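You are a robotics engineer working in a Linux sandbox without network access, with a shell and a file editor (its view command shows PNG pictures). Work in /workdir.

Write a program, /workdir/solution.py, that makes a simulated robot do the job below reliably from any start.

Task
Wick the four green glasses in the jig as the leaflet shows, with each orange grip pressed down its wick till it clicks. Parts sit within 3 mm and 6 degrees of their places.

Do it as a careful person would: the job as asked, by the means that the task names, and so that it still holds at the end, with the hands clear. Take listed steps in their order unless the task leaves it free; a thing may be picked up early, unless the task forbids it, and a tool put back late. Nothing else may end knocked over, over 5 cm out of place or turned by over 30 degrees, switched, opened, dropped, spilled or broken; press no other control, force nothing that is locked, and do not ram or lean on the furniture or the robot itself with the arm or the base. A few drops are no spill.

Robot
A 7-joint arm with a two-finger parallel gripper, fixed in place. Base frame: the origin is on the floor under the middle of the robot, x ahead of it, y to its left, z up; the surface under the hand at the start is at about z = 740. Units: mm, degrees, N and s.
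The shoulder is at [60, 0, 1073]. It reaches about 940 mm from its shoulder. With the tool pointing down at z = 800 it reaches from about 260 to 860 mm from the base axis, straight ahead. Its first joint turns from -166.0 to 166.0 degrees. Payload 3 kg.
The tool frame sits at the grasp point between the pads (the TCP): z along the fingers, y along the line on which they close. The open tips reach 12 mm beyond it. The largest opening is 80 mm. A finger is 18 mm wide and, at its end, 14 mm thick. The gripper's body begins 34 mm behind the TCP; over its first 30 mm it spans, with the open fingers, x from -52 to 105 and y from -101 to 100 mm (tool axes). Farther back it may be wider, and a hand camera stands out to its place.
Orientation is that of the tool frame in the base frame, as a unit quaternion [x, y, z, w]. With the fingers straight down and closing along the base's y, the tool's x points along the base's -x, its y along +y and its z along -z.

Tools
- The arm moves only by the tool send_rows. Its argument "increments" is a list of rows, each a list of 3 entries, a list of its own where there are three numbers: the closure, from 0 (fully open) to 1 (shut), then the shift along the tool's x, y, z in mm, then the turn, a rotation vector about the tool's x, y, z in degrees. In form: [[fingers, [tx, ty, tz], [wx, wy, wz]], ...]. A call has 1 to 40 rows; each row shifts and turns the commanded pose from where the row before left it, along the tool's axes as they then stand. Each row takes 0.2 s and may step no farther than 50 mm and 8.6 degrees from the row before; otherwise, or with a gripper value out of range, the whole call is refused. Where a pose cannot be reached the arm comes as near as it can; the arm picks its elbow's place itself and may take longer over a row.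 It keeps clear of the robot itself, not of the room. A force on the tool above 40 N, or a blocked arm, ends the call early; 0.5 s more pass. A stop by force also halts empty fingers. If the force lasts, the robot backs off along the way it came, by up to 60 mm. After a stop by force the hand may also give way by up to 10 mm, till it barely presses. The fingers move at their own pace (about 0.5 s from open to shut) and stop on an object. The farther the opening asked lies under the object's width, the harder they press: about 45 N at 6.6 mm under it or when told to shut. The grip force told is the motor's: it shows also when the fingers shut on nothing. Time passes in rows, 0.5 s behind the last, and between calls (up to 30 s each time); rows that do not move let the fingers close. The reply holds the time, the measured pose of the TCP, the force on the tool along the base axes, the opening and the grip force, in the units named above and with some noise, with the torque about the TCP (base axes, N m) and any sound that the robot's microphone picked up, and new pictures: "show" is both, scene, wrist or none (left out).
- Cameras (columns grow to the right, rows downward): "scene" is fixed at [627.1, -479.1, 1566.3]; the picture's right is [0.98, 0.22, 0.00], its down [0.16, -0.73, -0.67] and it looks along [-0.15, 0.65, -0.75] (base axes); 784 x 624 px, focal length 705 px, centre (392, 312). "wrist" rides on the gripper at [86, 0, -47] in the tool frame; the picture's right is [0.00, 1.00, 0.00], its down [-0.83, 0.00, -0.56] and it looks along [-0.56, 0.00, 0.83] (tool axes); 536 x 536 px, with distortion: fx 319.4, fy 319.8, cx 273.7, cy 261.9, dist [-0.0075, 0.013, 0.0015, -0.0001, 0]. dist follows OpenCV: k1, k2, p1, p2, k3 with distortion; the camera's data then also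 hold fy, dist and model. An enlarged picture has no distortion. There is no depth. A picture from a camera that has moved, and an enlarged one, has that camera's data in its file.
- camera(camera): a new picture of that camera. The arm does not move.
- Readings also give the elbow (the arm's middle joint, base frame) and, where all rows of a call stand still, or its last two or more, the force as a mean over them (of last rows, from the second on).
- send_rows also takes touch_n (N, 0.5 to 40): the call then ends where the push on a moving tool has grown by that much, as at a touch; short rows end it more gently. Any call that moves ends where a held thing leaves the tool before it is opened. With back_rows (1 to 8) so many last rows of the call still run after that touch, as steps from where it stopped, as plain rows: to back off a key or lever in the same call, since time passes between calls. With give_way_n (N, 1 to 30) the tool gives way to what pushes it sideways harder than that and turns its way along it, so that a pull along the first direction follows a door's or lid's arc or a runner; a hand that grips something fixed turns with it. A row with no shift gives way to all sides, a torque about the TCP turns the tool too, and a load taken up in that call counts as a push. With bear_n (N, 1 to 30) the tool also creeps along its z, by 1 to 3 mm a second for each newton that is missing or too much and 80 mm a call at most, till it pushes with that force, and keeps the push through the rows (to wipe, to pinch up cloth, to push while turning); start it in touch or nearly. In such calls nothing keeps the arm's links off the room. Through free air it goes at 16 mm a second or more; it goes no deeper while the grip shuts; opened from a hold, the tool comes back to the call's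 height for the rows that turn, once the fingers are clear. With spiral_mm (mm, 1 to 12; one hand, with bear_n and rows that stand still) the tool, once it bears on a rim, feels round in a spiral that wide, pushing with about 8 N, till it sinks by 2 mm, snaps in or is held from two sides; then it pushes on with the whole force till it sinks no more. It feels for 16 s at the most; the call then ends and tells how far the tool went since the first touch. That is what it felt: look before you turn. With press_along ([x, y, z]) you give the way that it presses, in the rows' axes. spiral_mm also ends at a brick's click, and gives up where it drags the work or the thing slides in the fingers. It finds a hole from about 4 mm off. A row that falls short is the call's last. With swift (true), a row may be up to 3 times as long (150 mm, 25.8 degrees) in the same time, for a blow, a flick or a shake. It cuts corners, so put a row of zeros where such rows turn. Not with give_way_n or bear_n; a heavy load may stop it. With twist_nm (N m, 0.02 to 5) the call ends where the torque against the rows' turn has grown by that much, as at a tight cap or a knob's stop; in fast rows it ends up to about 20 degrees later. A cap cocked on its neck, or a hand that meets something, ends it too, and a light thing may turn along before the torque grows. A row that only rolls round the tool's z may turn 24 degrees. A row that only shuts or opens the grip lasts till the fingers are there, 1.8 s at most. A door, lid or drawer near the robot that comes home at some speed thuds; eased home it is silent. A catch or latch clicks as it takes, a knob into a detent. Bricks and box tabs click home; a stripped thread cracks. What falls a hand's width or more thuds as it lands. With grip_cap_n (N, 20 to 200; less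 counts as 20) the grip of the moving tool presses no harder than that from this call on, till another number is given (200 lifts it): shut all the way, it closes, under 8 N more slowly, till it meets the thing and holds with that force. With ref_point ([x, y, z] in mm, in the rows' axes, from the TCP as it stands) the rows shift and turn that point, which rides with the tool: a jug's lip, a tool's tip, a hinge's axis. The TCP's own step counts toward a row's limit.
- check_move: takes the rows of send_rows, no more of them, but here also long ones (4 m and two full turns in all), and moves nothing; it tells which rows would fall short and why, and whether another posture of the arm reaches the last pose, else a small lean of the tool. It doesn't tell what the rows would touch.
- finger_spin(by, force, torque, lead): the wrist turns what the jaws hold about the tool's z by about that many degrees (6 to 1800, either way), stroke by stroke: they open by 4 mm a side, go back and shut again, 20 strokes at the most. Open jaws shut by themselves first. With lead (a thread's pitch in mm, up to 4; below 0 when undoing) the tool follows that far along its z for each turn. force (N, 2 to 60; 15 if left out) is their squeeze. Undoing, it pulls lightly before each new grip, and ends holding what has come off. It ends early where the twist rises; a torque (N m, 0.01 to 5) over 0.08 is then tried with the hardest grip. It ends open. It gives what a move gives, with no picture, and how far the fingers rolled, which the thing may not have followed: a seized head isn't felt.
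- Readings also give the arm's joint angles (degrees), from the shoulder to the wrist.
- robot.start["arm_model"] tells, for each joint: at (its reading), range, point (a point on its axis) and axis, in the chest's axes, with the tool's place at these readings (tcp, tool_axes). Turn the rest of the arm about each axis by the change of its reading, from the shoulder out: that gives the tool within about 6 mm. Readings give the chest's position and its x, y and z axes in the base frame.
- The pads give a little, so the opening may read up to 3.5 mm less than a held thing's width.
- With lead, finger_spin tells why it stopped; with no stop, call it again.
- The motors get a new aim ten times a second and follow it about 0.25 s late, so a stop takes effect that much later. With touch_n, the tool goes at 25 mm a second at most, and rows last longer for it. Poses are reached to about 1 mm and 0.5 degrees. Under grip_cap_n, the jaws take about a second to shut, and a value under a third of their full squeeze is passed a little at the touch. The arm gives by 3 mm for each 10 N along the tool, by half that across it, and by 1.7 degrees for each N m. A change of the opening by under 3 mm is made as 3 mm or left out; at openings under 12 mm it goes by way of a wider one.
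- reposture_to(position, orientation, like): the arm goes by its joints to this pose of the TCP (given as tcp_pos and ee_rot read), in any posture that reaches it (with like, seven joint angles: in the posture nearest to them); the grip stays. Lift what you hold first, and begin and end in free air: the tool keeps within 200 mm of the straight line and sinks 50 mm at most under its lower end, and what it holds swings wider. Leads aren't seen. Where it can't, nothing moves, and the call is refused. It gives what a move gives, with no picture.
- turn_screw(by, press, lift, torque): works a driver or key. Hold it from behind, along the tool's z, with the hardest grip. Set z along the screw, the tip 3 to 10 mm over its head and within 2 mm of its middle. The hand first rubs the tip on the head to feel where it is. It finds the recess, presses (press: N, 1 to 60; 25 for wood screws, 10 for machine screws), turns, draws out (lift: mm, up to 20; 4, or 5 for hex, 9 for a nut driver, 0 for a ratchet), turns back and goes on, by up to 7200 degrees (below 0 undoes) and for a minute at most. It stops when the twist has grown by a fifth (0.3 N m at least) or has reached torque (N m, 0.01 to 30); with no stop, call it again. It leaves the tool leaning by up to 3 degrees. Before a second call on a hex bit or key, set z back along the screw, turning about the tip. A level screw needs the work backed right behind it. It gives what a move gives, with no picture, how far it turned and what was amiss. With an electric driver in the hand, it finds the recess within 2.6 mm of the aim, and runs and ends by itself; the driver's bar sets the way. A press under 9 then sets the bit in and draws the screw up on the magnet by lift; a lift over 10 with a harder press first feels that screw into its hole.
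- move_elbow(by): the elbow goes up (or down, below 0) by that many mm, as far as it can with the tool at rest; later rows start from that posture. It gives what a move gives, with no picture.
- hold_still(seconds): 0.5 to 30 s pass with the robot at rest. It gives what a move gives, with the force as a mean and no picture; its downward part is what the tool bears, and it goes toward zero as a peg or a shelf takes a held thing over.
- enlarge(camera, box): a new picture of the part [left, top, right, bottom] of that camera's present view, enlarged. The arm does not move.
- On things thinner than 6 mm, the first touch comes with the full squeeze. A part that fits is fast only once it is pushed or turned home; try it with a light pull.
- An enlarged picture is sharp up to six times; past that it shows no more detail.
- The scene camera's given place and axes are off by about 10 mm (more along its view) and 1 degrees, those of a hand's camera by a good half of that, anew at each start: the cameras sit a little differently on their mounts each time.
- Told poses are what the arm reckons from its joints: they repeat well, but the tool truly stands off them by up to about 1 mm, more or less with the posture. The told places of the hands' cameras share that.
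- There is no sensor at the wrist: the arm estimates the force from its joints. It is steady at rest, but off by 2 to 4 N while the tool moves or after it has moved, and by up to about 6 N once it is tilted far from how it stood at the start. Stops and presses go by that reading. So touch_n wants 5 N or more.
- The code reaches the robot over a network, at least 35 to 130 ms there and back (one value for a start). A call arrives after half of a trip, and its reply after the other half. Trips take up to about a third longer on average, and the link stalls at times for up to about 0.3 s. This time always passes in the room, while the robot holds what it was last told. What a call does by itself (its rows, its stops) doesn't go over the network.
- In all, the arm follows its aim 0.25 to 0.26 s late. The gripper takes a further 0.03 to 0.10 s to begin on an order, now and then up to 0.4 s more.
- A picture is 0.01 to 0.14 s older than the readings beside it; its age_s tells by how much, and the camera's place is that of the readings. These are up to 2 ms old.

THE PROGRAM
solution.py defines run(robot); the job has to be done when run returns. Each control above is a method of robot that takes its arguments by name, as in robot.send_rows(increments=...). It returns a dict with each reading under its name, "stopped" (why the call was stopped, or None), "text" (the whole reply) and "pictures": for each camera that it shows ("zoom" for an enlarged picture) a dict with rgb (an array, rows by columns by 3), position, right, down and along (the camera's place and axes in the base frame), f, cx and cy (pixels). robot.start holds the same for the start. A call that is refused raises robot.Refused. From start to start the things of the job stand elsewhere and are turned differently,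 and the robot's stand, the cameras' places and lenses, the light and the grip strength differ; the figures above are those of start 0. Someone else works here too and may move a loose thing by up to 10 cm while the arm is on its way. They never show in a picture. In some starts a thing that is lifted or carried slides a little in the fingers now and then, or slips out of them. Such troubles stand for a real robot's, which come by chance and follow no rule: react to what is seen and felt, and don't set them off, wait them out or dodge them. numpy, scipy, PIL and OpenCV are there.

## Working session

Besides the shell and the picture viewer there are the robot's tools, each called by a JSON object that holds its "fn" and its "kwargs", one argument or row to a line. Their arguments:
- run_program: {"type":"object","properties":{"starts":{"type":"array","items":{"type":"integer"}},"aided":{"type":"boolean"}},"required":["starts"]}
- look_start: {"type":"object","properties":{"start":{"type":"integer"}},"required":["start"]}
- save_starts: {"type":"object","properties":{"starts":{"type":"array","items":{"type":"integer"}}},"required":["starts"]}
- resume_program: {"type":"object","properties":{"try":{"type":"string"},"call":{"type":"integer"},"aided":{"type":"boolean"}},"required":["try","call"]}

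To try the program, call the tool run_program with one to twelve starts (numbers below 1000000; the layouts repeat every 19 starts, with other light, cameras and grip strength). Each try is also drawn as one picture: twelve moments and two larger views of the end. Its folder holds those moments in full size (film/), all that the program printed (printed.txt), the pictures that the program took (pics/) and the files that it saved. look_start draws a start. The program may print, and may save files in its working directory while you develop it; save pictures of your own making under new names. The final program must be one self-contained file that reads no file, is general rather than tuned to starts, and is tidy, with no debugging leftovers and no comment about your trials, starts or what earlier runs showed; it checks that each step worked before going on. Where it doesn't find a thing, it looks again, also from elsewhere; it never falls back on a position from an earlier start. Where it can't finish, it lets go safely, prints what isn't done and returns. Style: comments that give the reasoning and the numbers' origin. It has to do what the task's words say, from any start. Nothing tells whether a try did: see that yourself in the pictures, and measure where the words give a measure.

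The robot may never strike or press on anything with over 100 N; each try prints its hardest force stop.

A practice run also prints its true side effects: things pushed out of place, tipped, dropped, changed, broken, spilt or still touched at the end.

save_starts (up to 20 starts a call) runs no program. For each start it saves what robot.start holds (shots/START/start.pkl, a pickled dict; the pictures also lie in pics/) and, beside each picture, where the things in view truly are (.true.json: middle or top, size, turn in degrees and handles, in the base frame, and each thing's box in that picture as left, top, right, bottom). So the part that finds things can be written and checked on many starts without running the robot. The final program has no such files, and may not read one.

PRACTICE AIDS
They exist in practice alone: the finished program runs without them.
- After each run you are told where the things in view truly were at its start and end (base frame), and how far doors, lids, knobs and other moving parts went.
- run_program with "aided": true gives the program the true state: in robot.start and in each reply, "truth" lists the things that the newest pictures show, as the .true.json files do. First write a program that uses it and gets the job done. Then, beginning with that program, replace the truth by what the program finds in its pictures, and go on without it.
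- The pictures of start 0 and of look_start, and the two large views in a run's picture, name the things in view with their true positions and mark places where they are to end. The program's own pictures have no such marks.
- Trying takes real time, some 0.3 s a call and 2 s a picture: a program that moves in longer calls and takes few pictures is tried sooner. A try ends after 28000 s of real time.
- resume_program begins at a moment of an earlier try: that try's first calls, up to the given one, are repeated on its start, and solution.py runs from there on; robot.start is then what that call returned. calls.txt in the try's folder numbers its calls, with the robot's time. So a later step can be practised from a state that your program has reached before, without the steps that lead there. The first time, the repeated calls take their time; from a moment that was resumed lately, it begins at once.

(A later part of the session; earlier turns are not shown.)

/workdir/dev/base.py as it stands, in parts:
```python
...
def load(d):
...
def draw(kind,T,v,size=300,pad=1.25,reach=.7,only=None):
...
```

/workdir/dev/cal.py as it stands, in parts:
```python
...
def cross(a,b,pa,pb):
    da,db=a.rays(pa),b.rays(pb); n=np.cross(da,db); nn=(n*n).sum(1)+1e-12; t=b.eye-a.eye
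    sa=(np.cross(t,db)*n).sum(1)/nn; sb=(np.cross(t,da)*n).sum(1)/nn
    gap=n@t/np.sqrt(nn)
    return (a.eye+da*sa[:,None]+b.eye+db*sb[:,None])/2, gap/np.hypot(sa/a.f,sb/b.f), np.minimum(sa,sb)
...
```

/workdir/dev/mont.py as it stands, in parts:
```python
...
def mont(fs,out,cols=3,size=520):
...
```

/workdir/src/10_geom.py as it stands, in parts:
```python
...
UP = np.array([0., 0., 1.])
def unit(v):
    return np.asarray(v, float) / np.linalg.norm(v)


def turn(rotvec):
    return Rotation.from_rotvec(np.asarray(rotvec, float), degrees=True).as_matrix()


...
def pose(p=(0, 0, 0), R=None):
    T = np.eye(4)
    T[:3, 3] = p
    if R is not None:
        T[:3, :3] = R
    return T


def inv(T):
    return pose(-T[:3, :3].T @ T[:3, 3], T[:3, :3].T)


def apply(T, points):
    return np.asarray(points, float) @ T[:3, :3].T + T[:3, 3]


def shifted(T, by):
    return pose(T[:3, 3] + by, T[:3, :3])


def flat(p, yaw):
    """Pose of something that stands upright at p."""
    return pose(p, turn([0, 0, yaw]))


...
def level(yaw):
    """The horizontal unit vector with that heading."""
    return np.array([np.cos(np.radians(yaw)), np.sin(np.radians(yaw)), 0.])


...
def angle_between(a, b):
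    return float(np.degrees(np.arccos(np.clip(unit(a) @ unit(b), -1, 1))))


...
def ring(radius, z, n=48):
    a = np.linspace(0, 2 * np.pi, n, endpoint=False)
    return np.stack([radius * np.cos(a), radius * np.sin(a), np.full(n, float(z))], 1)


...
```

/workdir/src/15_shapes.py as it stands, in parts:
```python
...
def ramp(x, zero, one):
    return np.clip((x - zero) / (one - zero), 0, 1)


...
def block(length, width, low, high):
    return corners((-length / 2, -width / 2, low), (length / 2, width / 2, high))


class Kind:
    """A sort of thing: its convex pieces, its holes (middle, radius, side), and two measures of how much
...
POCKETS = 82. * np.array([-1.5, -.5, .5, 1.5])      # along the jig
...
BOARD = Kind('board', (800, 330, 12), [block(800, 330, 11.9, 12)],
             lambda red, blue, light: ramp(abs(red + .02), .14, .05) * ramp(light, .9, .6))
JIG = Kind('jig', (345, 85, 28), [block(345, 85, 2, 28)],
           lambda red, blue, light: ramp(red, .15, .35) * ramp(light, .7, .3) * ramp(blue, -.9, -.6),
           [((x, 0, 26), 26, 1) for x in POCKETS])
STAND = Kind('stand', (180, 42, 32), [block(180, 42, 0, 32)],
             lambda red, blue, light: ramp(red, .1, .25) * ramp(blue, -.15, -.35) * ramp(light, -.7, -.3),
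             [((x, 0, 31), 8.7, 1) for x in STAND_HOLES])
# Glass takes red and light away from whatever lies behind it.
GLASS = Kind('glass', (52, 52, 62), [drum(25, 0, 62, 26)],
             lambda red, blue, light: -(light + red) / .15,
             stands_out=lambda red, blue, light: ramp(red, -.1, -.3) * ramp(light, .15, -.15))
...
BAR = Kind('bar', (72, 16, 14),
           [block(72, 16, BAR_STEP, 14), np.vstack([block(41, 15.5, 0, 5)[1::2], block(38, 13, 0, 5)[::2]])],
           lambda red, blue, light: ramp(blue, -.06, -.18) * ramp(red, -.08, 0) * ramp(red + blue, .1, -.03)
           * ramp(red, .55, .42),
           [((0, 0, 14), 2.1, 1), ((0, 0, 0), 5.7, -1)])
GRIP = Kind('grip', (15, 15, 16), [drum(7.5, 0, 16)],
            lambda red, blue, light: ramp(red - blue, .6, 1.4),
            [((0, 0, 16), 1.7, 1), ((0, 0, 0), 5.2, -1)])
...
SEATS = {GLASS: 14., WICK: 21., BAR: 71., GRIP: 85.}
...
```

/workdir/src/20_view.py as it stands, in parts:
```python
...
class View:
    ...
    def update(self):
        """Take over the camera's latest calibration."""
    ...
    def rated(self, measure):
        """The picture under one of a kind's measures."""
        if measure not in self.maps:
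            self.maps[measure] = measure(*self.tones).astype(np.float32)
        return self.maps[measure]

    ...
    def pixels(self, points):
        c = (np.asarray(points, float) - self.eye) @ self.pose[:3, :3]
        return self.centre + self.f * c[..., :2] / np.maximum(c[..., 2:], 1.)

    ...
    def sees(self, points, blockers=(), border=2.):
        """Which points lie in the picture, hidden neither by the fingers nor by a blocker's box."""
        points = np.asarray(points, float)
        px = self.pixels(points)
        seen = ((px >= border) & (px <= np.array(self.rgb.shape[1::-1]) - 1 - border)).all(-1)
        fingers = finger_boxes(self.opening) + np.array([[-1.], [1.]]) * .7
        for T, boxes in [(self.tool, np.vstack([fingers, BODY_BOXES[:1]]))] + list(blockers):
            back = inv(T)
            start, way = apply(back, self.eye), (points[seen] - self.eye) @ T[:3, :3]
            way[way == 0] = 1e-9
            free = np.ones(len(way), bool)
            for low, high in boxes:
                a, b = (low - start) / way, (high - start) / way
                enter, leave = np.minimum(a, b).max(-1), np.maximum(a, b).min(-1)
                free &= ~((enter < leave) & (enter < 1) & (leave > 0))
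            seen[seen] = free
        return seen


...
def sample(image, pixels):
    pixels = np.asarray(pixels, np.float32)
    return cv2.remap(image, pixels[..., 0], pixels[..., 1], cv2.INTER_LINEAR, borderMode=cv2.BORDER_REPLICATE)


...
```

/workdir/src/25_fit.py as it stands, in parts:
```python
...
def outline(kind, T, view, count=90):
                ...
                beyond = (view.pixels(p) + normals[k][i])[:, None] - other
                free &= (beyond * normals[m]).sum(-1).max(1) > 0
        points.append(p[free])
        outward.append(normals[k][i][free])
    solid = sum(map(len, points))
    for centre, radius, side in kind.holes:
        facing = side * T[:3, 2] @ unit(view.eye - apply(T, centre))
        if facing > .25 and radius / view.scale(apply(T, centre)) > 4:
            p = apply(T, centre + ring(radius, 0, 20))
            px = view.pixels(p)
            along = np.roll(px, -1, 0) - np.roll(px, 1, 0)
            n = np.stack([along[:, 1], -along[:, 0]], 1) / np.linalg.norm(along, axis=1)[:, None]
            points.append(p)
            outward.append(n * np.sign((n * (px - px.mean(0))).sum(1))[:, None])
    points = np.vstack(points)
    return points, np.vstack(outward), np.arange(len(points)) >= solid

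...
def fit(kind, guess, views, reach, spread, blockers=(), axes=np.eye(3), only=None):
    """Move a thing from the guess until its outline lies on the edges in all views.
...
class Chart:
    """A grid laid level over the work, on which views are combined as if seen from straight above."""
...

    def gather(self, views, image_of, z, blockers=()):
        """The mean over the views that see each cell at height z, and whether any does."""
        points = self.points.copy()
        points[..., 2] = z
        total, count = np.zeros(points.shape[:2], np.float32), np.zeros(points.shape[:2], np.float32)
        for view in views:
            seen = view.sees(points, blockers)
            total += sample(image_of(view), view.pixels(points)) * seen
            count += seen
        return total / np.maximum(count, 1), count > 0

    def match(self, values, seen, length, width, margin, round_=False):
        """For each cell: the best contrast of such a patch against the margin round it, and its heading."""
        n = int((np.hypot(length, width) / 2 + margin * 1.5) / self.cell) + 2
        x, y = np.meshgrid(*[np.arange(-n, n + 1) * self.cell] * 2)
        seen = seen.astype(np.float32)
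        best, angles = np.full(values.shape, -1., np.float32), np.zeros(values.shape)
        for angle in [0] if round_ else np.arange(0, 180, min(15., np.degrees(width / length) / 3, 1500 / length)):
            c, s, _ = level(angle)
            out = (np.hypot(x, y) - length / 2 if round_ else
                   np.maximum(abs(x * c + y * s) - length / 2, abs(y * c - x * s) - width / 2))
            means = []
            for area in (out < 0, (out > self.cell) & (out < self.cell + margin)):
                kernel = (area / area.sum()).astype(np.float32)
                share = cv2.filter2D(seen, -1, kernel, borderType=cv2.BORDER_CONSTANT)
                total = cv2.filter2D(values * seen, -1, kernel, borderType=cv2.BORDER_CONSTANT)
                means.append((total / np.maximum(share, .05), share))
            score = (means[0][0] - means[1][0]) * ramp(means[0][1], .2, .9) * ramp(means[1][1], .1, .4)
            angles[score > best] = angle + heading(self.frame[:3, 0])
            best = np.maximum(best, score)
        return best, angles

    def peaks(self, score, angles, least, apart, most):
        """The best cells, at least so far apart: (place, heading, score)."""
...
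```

View /tmp/m.png

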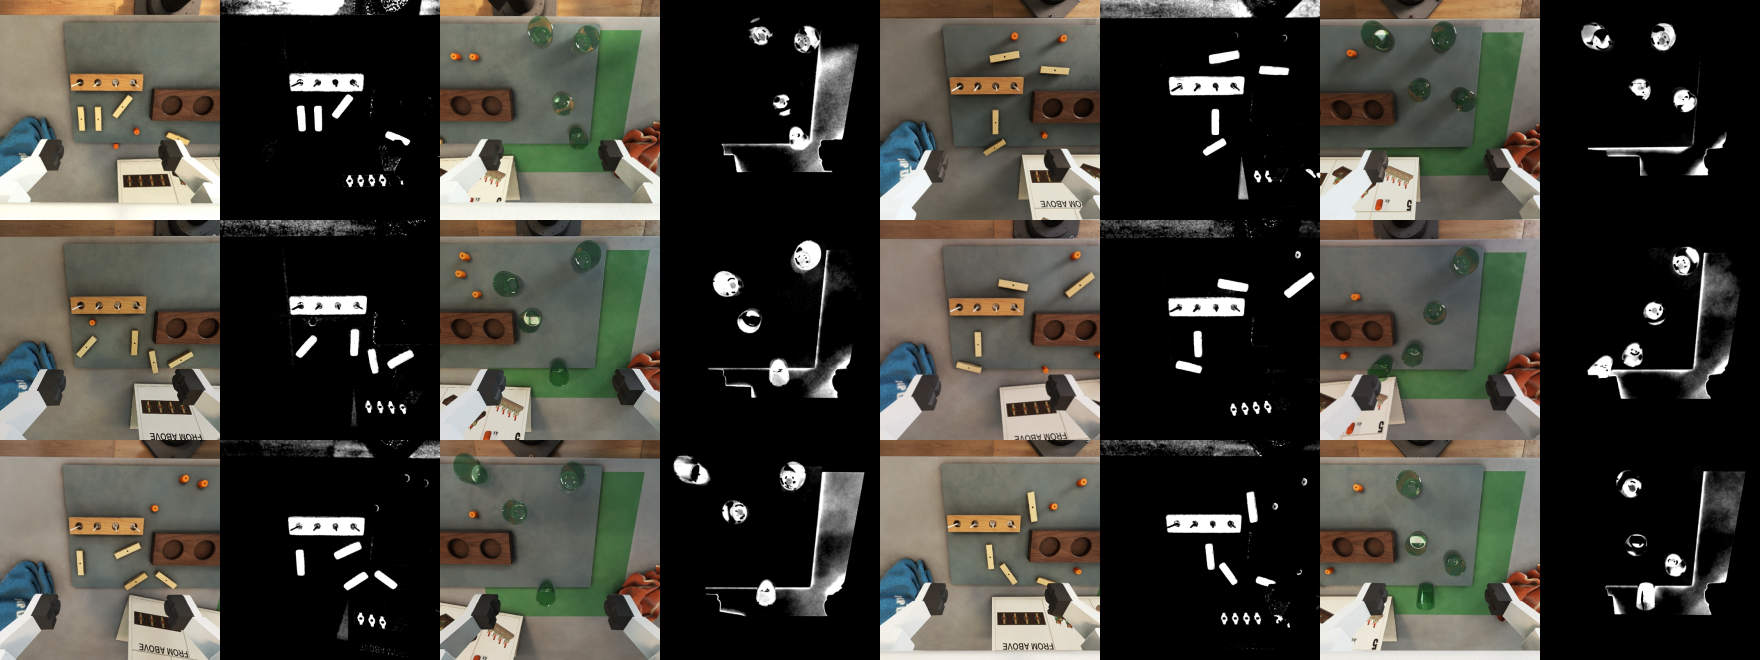

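```bash
cd /workdir; python3 - <<'E'
s=open('src/25_fit.py').read()
a=s.index('    def gather('); b=s.index('    def match(')
s=s[:a]+'''    def gather(self, views, measure, z, blockers=()):
        """The measure's mean over the views that see each cell at height z, and how many do."""
        points = self.points.copy()
        points[..., 2] = z
        total, count = np.zeros(points.shape[:2], np.float32), np.zeros(points.shape[:2], np.float32)
        for view in views:
            seen = view.sees(points, blockers)
            total += sample(view.rated(measure), view.pixels(points)) * seen
            count += seen
        return total / np.maximum(count, 1), count

'''+s[b:]
s=s.replace("        seen = seen.astype(np.float32)\n        best","        seen = (seen > 0).astype(np.float32)\n        best")
s=s.replace("apply(T, centre + ring(radius, 0, 20))","apply(T, ring(radius, 0, 20) + centre)")
open('src/25_fit.py','w').write(s)
s=open('src/20_view.py').read()
old=s[s.index("            back = inv(T)\n"):s.index("        return seen\n")]
new='''            start, way = apply(inv(T), self.eye), (points[seen] - self.eye) @ T[:3, :3]
            way[way == 0] = 1e-9
            free = np.ones(len(way), bool)
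            for low, high in boxes:
                a, b = (low - start) / way, (high - start) / way
                enter, leave = np.minimum(a, b).max(-1), np.maximum(a, b).min(-1)
                free &= ~((enter < leave) & (enter < 1) & (leave > 0))
            seen[seen] = free
'''
s=s.replace(old,new)
open('src/20_view.py','w').write(s)
E
cat > src/40_bench.py <<'E'
# ---------------------------------------------------------------- what stands where

TABLE_GUESS = 740.      # the task's figure; the pictures then give the true height


class Thing:
    def __init__(self, kind, T):
        self.kind, self.T = kind, T
        self.site = None          # the pocket it has been put at

    @property
    def middle(self):
        return apply(self.T, self.kind.middle)

    @property
    def tilt(self):
        return angle_between(self.T[:3, 2], UP)

    def corners(self):
        return apply(self.T, np.vstack(self.kind.pieces))

    def skin(self):
        return apply(self.T, self.kind.skin)

    def covers(self, points, margin=0.):
        """Which points lie over or under this level block."""
        local = apply(inv(self.T), points)
        return (abs(local[..., :2]) < np.array(self.kind.size[:2]) / 2 + margin).all(-1)

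    def gaps(self, points):
        """How far the points are from it; below 0 inside."""
        local = apply(inv(self.T), points).reshape(-1, 3)
        if self.kind.round:
            local = np.column_stack([np.hypot(local[:, 0], local[:, 1]), np.zeros(len(local)), local[:, 2]])
        return box_gaps(local, self.kind.boxes).min(1).reshape(np.shape(points)[:-1])


def box_gaps(points, boxes):
    """Signed distances, points by boxes."""
    d = np.maximum(boxes[:, 0] - points[:, None], points[:, None] - boxes[:, 1])
    return np.linalg.norm(np.maximum(d, 0), axis=-1) + np.minimum(d.max(-1), 0)


def find_block(kind, views, chart, floor, z_spread):
    """The board, the jig or the stand: found on the chart by its colour and size, then fitted."""
    score, angles = chart.match(*chart.gather(views, kind.looks, floor + kind.size[2]), *kind.size[:2], margin=20)
    # The table's own edge runs close beside the board's, so guesses to either side are tried too.
    fits = [fit(kind, flat([*p[:2], floor] + aside * level(yaw + 90), yaw), views, 10, [15, 15, z_spread, .05, .05, 4])
            for p, yaw, _ in chart.peaks(score, angles, .2, 40, 2) for aside in (0, -12, 12)]
    best = max(fits, key=lambda f: f.support, default=None)
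    return Thing(kind, best.T) if best is not None and best.support > .45 else None


def find_leaflet(points, views, board):
    """The leaflet as a thing. It is the one steep plane full of detail near the board."""
    table = board.T[2, 3]
    points = points[(points[:, 2] > table + 25) & board.covers(points, 250)]
    if len(points) < 30:
        return None
    best = np.zeros(len(points), bool)
    for a, b, c in points[np.random.default_rng(0).integers(len(points), size=(400, 3))]:
        normal = np.cross(b - a, c - a)
        if np.linalg.norm(normal) > 100 and abs(unit(normal)[2]) < .8:
            near = abs((points - a) @ unit(normal)) < 2.5
            best = near if near.sum() > best.sum() else best
    if best.sum() < 25:
        return None
    centre = points[best].mean(0)
    normal = np.linalg.svd(points[best] - centre, full_matrices=False)[2][2]
    normal *= np.sign(normal[2])
    along = unit(np.cross(UP, normal))
    up = np.cross(normal, along)
    foot = centre + up * (table - centre[2]) / up[2]
    # Its ends are where a strip along its white foot steps down to the table's tone, a sheet's width apart.
    u, n = np.arange(-460., 461., 2.), int(LEAFLET.size[0] / 2)
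    strip = foot + u[:, None] * along + np.arange(6., 24., 4.)[:, None, None] * up
    total, count = np.zeros(len(u)), np.zeros(len(u))
    for view in views:
        seen = view.sees(strip)
        total += (sample(view.tones[2], view.pixels(strip)) * seen).sum(0)
        count += seen.sum(0)
    rise = ndimage.gaussian_filter1d(np.interp(u, u[count > 0], total[count > 0] / count[count > 0]), 1.5, order=1)
    inside = (points[best] - foot) @ along
    allowed = (u[:-n] < np.percentile(inside, 2) + 5) & (u[n:] > np.percentile(inside, 98) - 5)
    middle = u[np.argmax(rise[:-n] - rise[n:] + allowed)] + n
    return Thing(LEAFLET, pose(foot + middle * along, np.column_stack([along, -normal, up])))


class Bench:
    """The board with all that stands on it and by it."""

    def __init__(self, board, jig, stand, leaflet):
        self.board, self.jig, self.stand, self.leaflet = board, jig, stand, leaflet
        self.parts = []

    def of(self, kind):
        return [part for part in self.parts if part.kind is kind]

    def seat(self, kind, site):
        """Where that part belongs. Bars lie across the jig; the round parts may have any turn."""
        return self.jig.T @ flat((POCKETS[site], 0, SEATS[kind]), 90)

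    def floor(self, points):
        """The height of the table, board, jig or stand under each point."""
        z = np.full(np.shape(points)[:-1], self.board.T[2, 3])
        for thing in (self.board, self.jig, self.stand):
            z[thing.covers(points)] = thing.T[2, 3] + thing.kind.size[2]
        for site in range(len(POCKETS)):
            seat = self.seat(GLASS, site)[:3, 3]
            z[np.linalg.norm(points[..., :2] - seat[:2], axis=-1) < 27] = seat[2]
        return z

    def rested(self, kind, R, middle):
        """The pose of a part so turned, let down at that place until it meets the floor."""
        T = pose(middle - R @ kind.middle, R)
        skin = apply(T, kind.skin)
        return shifted(T, UP * (self.floor(skin) - skin[:, 2]).max())

    def others(self, *left_out):
        return [t for t in [self.jig, self.stand, self.leaflet] + self.parts if t not in left_out]

    def blockers(self, *left_out, near=None):
        """What may hide things from the camera."""
        return [(t.T, t.kind.boxes) for t in self.others(*left_out)
                if t.kind is not GLASS and (near is None or t.gaps(near) < 160)]

    def spot(self, kind, views, frame, low, high):
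        """Places within these bounds that show the kind's colour in a patch of its size: (place, heading, score)."""
        length, width, height, cell = (40, 40, 20, 4.) if kind is GLASS else (*kind.size[:2], 10, 2.)
        chart = Chart(frame, low, high, cell)
        z = self.floor(chart.points) + height
        values, count = chart.gather(views, kind.stands_out, z, [(self.leaflet.T, LEAFLET.boxes)])
        if kind is BAR:             # the stand is of much the same wood
            count[self.stand.covers(chart.points, 5)] = 0
        score, angles = chart.match(values, count, length, width, width / 3, kind.round)
        score[~self.board.covers(chart.points, 110)] = 0
        return chart.peaks(score, angles, .15, max(width, length / 3), 9)

    def make_out(self, kind, place, yaw, views, blockers):
        """The best fit of a part at about that place: upright if that fits well, else however it may rest."""
        reach = kind.size[1] / 6 + 2.5

        def tried(R, lean):
            guess = self.rested(kind, R, place)
            return fit(kind, guess, views, reach, [8, 8, 1 + lean / 3, lean, lean, 10], blockers)
        best = tried(turn([0, 0, yaw]), .3)
        if best.support < SURE:
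            if kind.round:
                turns = [turn(tilt * level(a)) for tilt in (22, 90) for a in range(0, 360, 45)]
            else:
                turns = [turn(tilt * level(yaw)) @ turn([0, 0, yaw]) for tilt in (0, 90, -90)]
            fits = [tried(R, 12) for R in turns + [turn([180, 0, -0.]) @ turn([0, 0, -yaw])]]
            other = max(fits, key=lambda f: f.support)
            # A free fit always does a little better than a bound one.
            best = other if other.support > best.support + .08 else best
        return best


SURE = .75
E
python3 - <<'E'
s=open('/workdir/src/15_shapes.py').read()
s=s.replace("# Glass takes red","LEAFLET = Kind('leaflet', (420, 2, 300), [block(424, 2, 0, 300)], None)         # an A3 sheet on a card\n# Glass takes red")
open('/workdir/src/15_shapes.py','w').write(s)
E
cat > dev/t3.py <<'E'
exec(open('dev/log.py').read())
def grey(V,J):
    g=apply(J,np.stack(np.meshgrid(np.arange(-380,380,10.),np.arange(-180,110,10.),[752.]),-1).reshape(-1,1,3))
    return np.median(np.vstack([sample(v.smooth,v.pixels(g))[v.sees(g)] for v in V]),0)
def bench_of(d):
    eye,V,T,P=load(d)
    j=[t for t in T if 'jig' in t['name']][0]; J=flat(j['centre'][:2]+[0],j['yaw'])
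    eye.grey=grey(V[1:5],J)
    for v in V: v.update()
    f=d+'/bench.pkl'
    if not os.path.exists(f):
        ch=Chart(J,(-560,-340),(560,340),4)
        jig=find_block(JIG,V[1:],ch,752,10); z=jig.T[2,3]
        b=find_block(BOARD,V[:5],ch,z-12,1); s=find_block(STAND,V[1:5],ch,z,1); L=find_leaflet(P,V,b)
        pickle.dump([t.T for t in (b,jig,s,L)],open(f,'wb'))
    B=Bench(*[Thing(k,t) for k,t in zip((BOARD,JIG,STAND,LEAFLET),pickle.load(open(f,'rb')))])
    return eye,V,T,J,B
if __name__=='__main__':
  for d in sorted(glob.glob('runs/006_*')):
    t0=time.time(); eye,V,T,J,B=bench_of(d)
    print(d[-2:],[apply(inv(J),t.T[:3,3]).round().tolist() for t in (B.board,B.jig,B.stand)],'%.1f'%(time.time()-t0))
    for kind in (GLASS,BAR,GRIP):
        t0=time.time(); out=''
        C=np.array([t['centre'] for t in T if kind.name in t['name'].split()[-1]])
        for p,yaw,sc in B.spot(kind,V[1:],B.board.T,(-500,-260),(500,260)):
            e=np.linalg.norm(C[:,:2]-p[:2],axis=1).min()
            f=B.make_out(kind,p,yaw,[v for v in V[1:] if v.sees([p+UP*(760-p[2])])[0]],B.blockers(near=p+UP*760)); t=Thing(kind,f.T)
            e2=np.linalg.norm(C-t.middle,axis=1).min()
            out+=' [%.2f %.2f e%.0f>%.0f t%.0f]'%(sc,f.support,e,e2,t.tilt)
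        print('  ',kind.name,out,'%.1fs'%(time.time()-t0))
E
python3 dev/t3.py
```

```text
20 [[1.0, -34.0, 740.0], [1.0, 1.0, 752.0], [295.0, -60.0, 752.0]] 5.4
   glass  [0.61 0.92 e4>1 t0] [0.59 0.82 e7>1 t0] [0.56 0.51 e762>765 t91] [0.48 0.58 e98>99 t84] [0.48 0.70 e20>11 t16] [0.45 0.29 e132>131 t34] [0.44 0.77 e7>1 t0] [0.43 0.60 e780>781 t89] [0.39 0.30 e99>102 t89] 1.7s
   bar  [0.81 0.61 e0>1 t8] [0.63 0.89 e1>1 t0] [0.62 0.84 e0>1 t0] [0.61 0.61 e2>1 t0] [0.56 0.31 e649>649 t0] [0.52 0.18 e25>37 t0] [0.52 0.35 e24>24 t0] [0.51 0.41 e575>575 t90] [0.48 0.49 e283>286 t0] 2.8s
   grip  [0.87 1.00 e1>0 t0] [0.85 0.96 e1>1 t0] [0.76 0.80 e1>3 t51] [0.76 1.00 e83>84 t0] [0.42 0.49 e496>497 t91] [0.25 0.41 e231>235 t97] [0.22 0.29 e235>235 t0] [0.19 0.26 e527>529 t90] [0.17 0.11 e217>224 t0] 2.6sTraceback (most recent call last):
  File "/workdir/dev/t3.py", line 20, in <module>
    t0=time.time(); eye,V,T,J,B=bench_of(d)
                                ~~~~~~~~^^^
  File "/workdir/dev/t3.py", line 14, in bench_of
    b=find_block(BOARD,V[:5],ch,z-12,1); s=find_block(STAND,V[1:5],ch,z,1); L=find_leaflet(P,V,b)
                                                                              ~~~~~~~~~~~~^^^^^^^
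  File "/workdir/src/40_bench.py", line 56, in find_leaflet
    table = board.T[2, 3]
            ^^^^^^^
AttributeError: 'NoneType' object has no attribute 'T'
```

```bash
cd /workdir; rm -f runs/006_*/bench.pkl; python3 - <<'E'
s=open('/workdir/src/15_shapes.py').read()
s=s.replace("""             lambda red, blue, light: ramp(abs(red + .02), .14, .05) * ramp(light, .9, .6))""",
"""             lambda red, blue, light: -(light / 2 + 3 * abs(red + .03)) / .3,
             stands_out=lambda red, blue, light: ramp(abs(red), .14, .05) * ramp(light, .9, .6))""")
open('/workdir/src/15_shapes.py','w').write(s)
s=open('/workdir/src/40_bench.py').read()
s=s.replace("chart.gather(views, kind.looks, floor + kind.size[2]), *kind.size[:2], margin=20)","chart.gather(views, kind.stands_out, floor + kind.size[2]), *kind.size[:2], 20)")
open('/workdir/src/40_bench.py','w').write(s)
E
cat > /tmp/a.py <<'E'
exec(open('dev/t3.py').read().split("if __name__")[0])
for d in sorted(glob.glob('runs/006_*')):
    eye,V,T,P=load(d)
    j=[t for t in T if 'jig' in t['name']][0]; J=flat(j['centre'][:2]+[0],j['yaw'])
    eye.grey=grey(V[1:5],J)
    for v in V: v.update()
    chart=Chart(J,(-560,-340),(560,340),4); kind=BOARD
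    score, angles = chart.match(*chart.gather(V[:5], kind.stands_out, 752), *kind.size[:2], 20)
    out=''
    for p,yaw,sc in chart.peaks(score, angles, .2, 40, 1):
        out+='%s %.1f %.2f: '%(apply(inv(J),p)[:2].round(),yaw,sc)
        for aside in (0,-12,12):
            f=fit(kind, flat([*p[:2], 740] + aside * level(yaw + 90), yaw), V[:5], 10, [15, 15, 1, .05, .05, 4])
            out+=' %s %.2f'%(apply(inv(J),f.T[:3,3])[:2].round(1),f.support)
    print(d[-2:],out)
E
python3 /tmp/a.py
```

```text
20 [ -4. -44.] -45.0 0.48:  [  0.9 -49.7] 0.52 [  0.9 -49.7] 0.52 [  1.  -33.9] 0.87
21 [ 240. -116.] -30.0 0.38:  [ 240.  -117.9] 0.12 [ 246.8 -129. ] 0.12 [ 237.7 -107.5] 0.13
22 [ -4. -44.] -45.0 0.37:  [ -1.2 -49.7] 0.47 [ -1.2 -49.7] 0.47 [ -0.9 -34.3] 0.85
23 [ -4. -44.] -45.0 0.48:  [  0.8 -50. ] 0.48 [  0.8 -50. ] 0.48 [  0.8 -34.8] 0.80
24 [ -8. -44.] -45.0 0.49:  [ -2.2 -43. ] 0.33 [ -1.1 -49.7] 0.47 [ -1.2 -34.2] 0.84
25 [ -4. -44.] -45.0 0.50:  [  2.2 -50.6] 0.54 [  2.2 -50.6] 0.54 [  2.2 -35.2] 0.90
26 [ -8. -44.] -45.0 0.40:  [ -0.9 -44.2] 0.34 [ -0.2 -50.5] 0.50 [ -0.3 -34.9] 0.69
27 [ -8. -44.] -45.0 0.42:  [ -1.9 -43.9] 0.38 [ -0.5 -50.6] 0.49 [ -0.7 -35.3] 0.81
28 [ 220. -132.] -31.9 0.37:  [ 216.  -129.4] 0.09 [ 220.8 -144.9] 0.11 [ 215.4 -117.2] 0.13
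29 [ -4. -44.] -45.0 0.51:  [  0.7 -41.2] 0.32 [  1. -50.] 0.44 [  1.1 -34.5] 0.87
30 [ -4. -44.] -45.0 0.44:  [  0.9 -35.4] 0.90 [  0.8 -50.8] 0.42 [  0.9 -35.4] 0.90
32 [ -4. -44.] -45.0 0.48:  [ -0.  -49.9] 0.41 [ -0.  -49.9] 0.41 [ -0.2 -34.1] 0.90
```

```bash
cd /workdir; python3 - <<'E'
s=open('/workdir/src/15_shapes.py').read()
s=s.replace("stands_out=lambda red, blue, light: ramp(abs(red), .14, .05) * ramp(light, .9, .6))","stands_out=lambda red, blue, light: ramp(light / 2 + 3 * abs(red + .03), .8, -.1))")
open('/workdir/src/15_shapes.py','w').write(s)
s=open('/workdir/src/25_fit.py').read()
s=s.replace("for area in (out < 0, (out > self.cell)","for area in ((out < 0) & (out > -20), (out > self.cell)")
open('/workdir/src/25_fit.py','w').write(s)
E
sed -i 's/\*kind.size\[:2\], 20)/*kind.size[:2], 12)/; s/angles, .2, 40, 1/angles, .1, 40, 1/' /tmp/a.py; sed -i 's/\*kind.size\[:2\], 20)/*kind.size[:2], 12)/' src/40_bench.py; python3 /tmp/a.py
```

```text
20 [  4. -36.] -45.0 0.43:  [  1.  -33.9] 0.88 [  0.9 -49.7] 0.52 [  1.  -33.9] 0.88
21 [  4. -40.] -45.0 0.28:  [  0.2 -35. ] 0.58 [  0.1 -50.2] 0.51 [  0.2 -34.9] 0.58
22 [  0. -36.] -45.0 0.37:  [ -0.9 -34.3] 0.85 [ -1.2 -49.7] 0.47 [ -0.9 -34.3] 0.85
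23 [ -0. -40.] -45.0 0.42:  [  0.8 -34.8] 0.81 [  0.8 -50. ] 0.48 [  0.8 -34.8] 0.81
24 [  0. -40.] -45.0 0.44:  [ -1.2 -34.2] 0.85 [ -1.1 -49.7] 0.47 [ -1.2 -34.2] 0.85
25 [  4. -40.] -45.0 0.46:  [  2.2 -35.2] 0.90 [  2.2 -50.6] 0.54 [  2.2 -35.2] 0.90
26 [  0. -40.] -45.0 0.40:  [ -0.3 -34.9] 0.69 [ -0.2 -50.5] 0.50 [ -0.3 -34.9] 0.69
27 [  0. -40.] -45.0 0.41:  [ -0.6 -35.3] 0.80 [ -0.5 -50.6] 0.49 [ -0.7 -35.3] 0.81
28 [  0. -40.] -45.0 0.32:  [ -0.7 -34.7] 0.66 [ -0.4 -49.5] 0.44 [ -0.8 -34.7] 0.66
29 [  0. -36.] -45.0 0.43:  [  1.1 -34.5] 0.87 [  1.1 -50. ] 0.44 [  1.1 -34.5] 0.86
30 [  0. -40.] -45.0 0.42:  [  0.9 -35.4] 0.90 [  0.8 -50.8] 0.42 [  0.9 -35.4] 0.90
32 [  0. -36.] -45.0 0.45:  [ -0.2 -34.1] 0.90 [ -0.  -49.9] 0.41 [ -0.2 -34.1] 0.90
```

```bash
cd /workdir; sed -i 's/angles, .2, 40, 2) for aside/angles, .12, 40, 2) for aside/; s/score\[~self.board.covers(chart.points, 110)\] = 0/score[~self.board.covers(chart.points, 60)] = 0/' src/40_bench.py; python3 - <<'E'
s=open('/workdir/dev/t3.py').read()
s=s.replace("out+=' [%.2f %.2f e%.0f>%.0f t%.0f]'%(sc,f.support,e,e2,t.tilt)","out+=' [%.2f %.2f e%.0f t%.0f]'%(sc,f.support,e2,t.tilt) if (f.support>.45 or e<15) else ' .'")
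s=s.replace("    print(d[-2:],[","    0 and print(d[-2:],[").replace("print('  ',kind.name,out,'%.1fs'%(time.time()-t0))","print(d[-2:],kind.name,out)")
open('/workdir/dev/t3.py','w').write(s)
E
time python3 dev/t3.py
```

```text
20 glass  [0.61 0.92 e1 t0] [0.58 0.81 e1 t0] [0.56 0.51 e765 t91] [0.47 0.60 e99 t97] [0.46 0.57 e14 t167] . [0.44 0.77 e1 t0] . [0.38 0.82 e1 t0]
20 bar  [0.81 0.61 e1 t8] [0.63 0.90 e1 t0] [0.62 0.84 e1 t0] [0.61 0.61 e1 t0] [0.55 0.51 e633 t0] . . [0.47 0.49 e286 t0] .
20 grip  [0.87 1.00 e0 t0] [0.85 0.96 e1 t0] [0.76 0.80 e3 t51] [0.76 1.00 e84 t0] . . . . .
21 glass  [0.62 0.96 e1 t0] [0.62 0.92 e1 t0] [0.62 0.47 e22 t86] [0.52 0.58 e681 t91] . [0.44 0.57 e229 t40] . . [0.38 0.88 e1 t0]
21 bar  [0.93 0.67 e1 t0] [0.75 0.68 e1 t0] [0.66 0.58 e3 t0] [0.60 0.45 e21 t0] . [0.58 0.71 e0 t0] [0.52 0.58 e588 t0] [0.51 0.63 e6 t179] .
21 grip  [0.92 0.87 e1 t0] [0.85 0.89 e1 t0] [0.80 0.89 e1 t0] [0.74 0.98 e259 t0] . .
22 glass  [0.61 0.59 e16 t14] [0.51 0.99 e1 t0] . [0.48 0.59 e676 t85] [0.45 0.93 e1 t0] [0.36 0.98 e1 t0] . [0.31 0.86 e1 t0] .
22 bar  [0.78 0.53 e2 t0] [0.69 0.67 e1 t0] [0.60 0.70 e1 t0] . [0.53 0.75 e1 t0] . . . [0.36 0.48 e17 t0]
22 grip  [0.88 0.97 e1 t0] [0.87 0.84 e406 t0] [0.86 0.97 e1 t0] [0.81 0.92 e1 t0] . . . . .
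23 glass  [0.67 0.91 e1 t0] [0.63 0.92 e2 t0] [0.56 0.83 e1 t0] [0.51 0.59 e600 t93] [0.50 0.75 e1 t0] . . . .
23 bar  [0.83 0.61 e1 t0] [0.83 0.80 e1 t0] [0.61 0.83 e2 t0] . . [0.50 0.89 e0 t1] [0.50 0.53 e19 t0] . .
23 grip  [0.88 0.94 e2 t0] [0.86 0.95 e1 t0] [0.79 0.99 e1 t0] [0.63 1.00 e156 t0] . [0.18 1.00 e156 t0] .
24 glass  [0.64 0.82 e8 t167] [0.53 0.68 e3 t0] [0.47 0.72 e673 t90] [0.46 0.62 e3 t0] [0.45 0.75 e6 t9] . . . .
24 bar  [0.75 0.52 e3 t0] [0.72 0.67 e659 t0] [0.72 0.74 e2 t0] [0.66 0.61 e2 t0] [0.63 0.58 e640 t0] [0.58 0.71 e2 t0] [0.53 0.54 e18 t0] [0.50 0.54 e619 t0] .
24 grip  [0.89 0.89 e2 t0] [0.87 0.99 e3 t0] [0.87 0.93 e2 t0] [0.82 0.91 e92 t0] .
25 glass  [0.63 0.96 e2 t0] [0.55 0.96 e1 t0] . [0.48 0.65 e709 t89] [0.45 0.94 e2 t25] [0.41 0.97 e2 t0] [0.39 0.48 e139 t32] [0.33 0.75 e721 t99] [0.29 0.58 e17 t30]
25 bar  [0.71 0.94 e2 t0] [0.68 0.77 e2 t0] [0.56 0.85 e1 t0] [0.54 0.83 e1 t0] . [0.43 0.62 e25 t0] . . .
25 grip  [0.85 1.00 e84 t0] [0.84 0.95 e2 t0] [0.82 0.95 e2 t0] [0.79 0.99 e2 t0] . . . .
26 glass  [0.61 0.81 e10 t16] [0.57 0.81 e5 t11] [0.54 0.69 e6 t170] [0.49 0.68 e5 t8] . . [0.35 0.45 e665 t107] [0.35 0.78 e689 t92] .
26 bar  [0.79 0.78 e1 t0] [0.78 0.58 e2 t0] [0.69 0.90 e0 t0] [0.61 0.56 e670 t0] [0.60 0.62 e16 t0] [0.57 0.52 e644 t0] [0.53 0.82 e1 t0] . [0.49 0.50 e623 t0]
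26 grip  [0.87 0.93 e1 t0] [0.81 0.99 e1 t0] [0.81 0.96 e1 t0] [0.77 0.98 e88 t0] . . .
27 glass  [0.66 0.90 e1 t0] [0.63 0.90 e1 t0] [0.59 0.92 e1 t0] [0.53 0.92 e1 t0] [0.44 0.63 e716 t88] . [0.38 0.53 e127 t28] [0.38 0.50 e159 t38] [0.27 0.49 e183 t96]
27 bar  [0.83 0.51 e1 t0] [0.79 0.84 e1 t0] [0.53 0.90 e1 t0] [0.52 0.81 e1 t0] . . [0.48 0.50 e21 t0] . .
27 grip  [0.86 0.94 e1 t0] [0.82 0.95 e1 t0] [0.77 0.98 e1 t0] [0.63 1.00 e226 t0] [0.27 1.00 e226 t0] . . . .
28 glass  [0.66 0.91 e2 t0] [0.57 0.80 e3 t0] . [0.52 0.89 e2 t0] [0.52 0.62 e183 t26] . [0.35 0.62 e23 t94] [0.33 0.80 e673 t87] [0.30 0.66 e686 t88]
28 bar  [0.85 0.49 e3 t0] [0.80 0.58 e3 t0] [0.78 0.66 e2 t0] . [0.55 0.53 e672 t0] [0.54 0.52 e651 t0] [0.51 0.52 e629 t0] . .
28 grip  [0.92 0.96 e3 t0] [0.83 0.97 e2 t0] [0.81 0.92 e70 t0] [0.79 0.97 e2 t0] . . . .
29 glass  [0.65 0.87 e1 t0] [0.63 0.93 e1 t0] [0.51 0.93 e1 t0] [0.45 0.87 e1 t0] . . [0.35 0.60 e604 t25] . .
29 bar  [0.67 0.92 e1 t0] [0.64 0.59 e1 t0] [0.63 0.59 e1 t0] [0.45 0.85 e0 t0] . . . [0.40 0.58 e21 t0] .
29 grip  [0.87 0.94 e110 t0] [0.78 0.99 e1 t0] [0.73 0.97 e0 t0] [0.62 1.00 e1 t0]
30 glass  [0.55 0.59 e11 t18] [0.52 0.81 e2 t0] [0.45 0.94 e2 t0] [0.44 0.93 e2 t0] . . [0.40 0.45 e580 t91] . [0.30 0.73 e583 t101]
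30 bar  [0.77 0.45 e2 t0] [0.69 0.72 e2 t0] [0.67 0.63 e1 t0] [0.56 0.93 e1 t0] . . . [0.43 0.55 e26 t175] .
30 grip  [0.79 0.93 e1 t0] [0.78 0.99 e48 t0] [0.78 0.99 e1 t0] [0.72 0.96 e1 t0] .
32 glass  [0.64 0.92 e1 t0] [0.63 0.88 e1 t0] [0.62 0.95 e1 t0] . [0.45 0.79 e1 t0] . . [0.36 0.66 e715 t100] .
32 bar  [0.69 0.50 e1 t0] [0.66 0.68 e1 t0] [0.65 0.91 e2 t0] [0.58 0.73 e1 t0] . [0.48 0.56 e550 t0] . [0.46 0.48 e646 t0] [0.43 0.50 e627 t0]
32 grip  [0.87 0.88 e1 t0] [0.83 1.00 e55 t0] [0.82 0.95 e1 t0] [0.77 1.00 e1 t0] . .
real	3m44.458s
user	3m44.092s
sys	0m0.544s
```

```bash
cd /workdir; cat > /tmp/a.py <<'E'
exec(open('dev/t3.py').read().split("if __name__")[0])
ims=[]
for d in ('runs/006_start28','runs/006_start30','runs/006_start32'):
    eye,V,T,J,B=bench_of(d); kind=BAR
    for p,yaw,sc in B.spot(kind,V[1:],B.board.T,(-500,-260),(500,260))[:5]:
        vs=[v for v in V[1:] if v.sees([p+UP*(760-p[2])])[0]]
        f=B.make_out(kind,p,yaw,vs,B.blockers(near=p+UP*760))
        if f.support<.62:
            for v,s in list(zip(vs,f.shares))[:4]:
                im=draw(kind,f.T,v,220); cv2.putText(im,'%.2f'%s,(2,14),0,.5,(0,255,255)); ims.append(im)
mont(ims[:32],'/tmp/m.png',8,220)
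E
python3 /tmp/a.py
```

```text
(no output)
```

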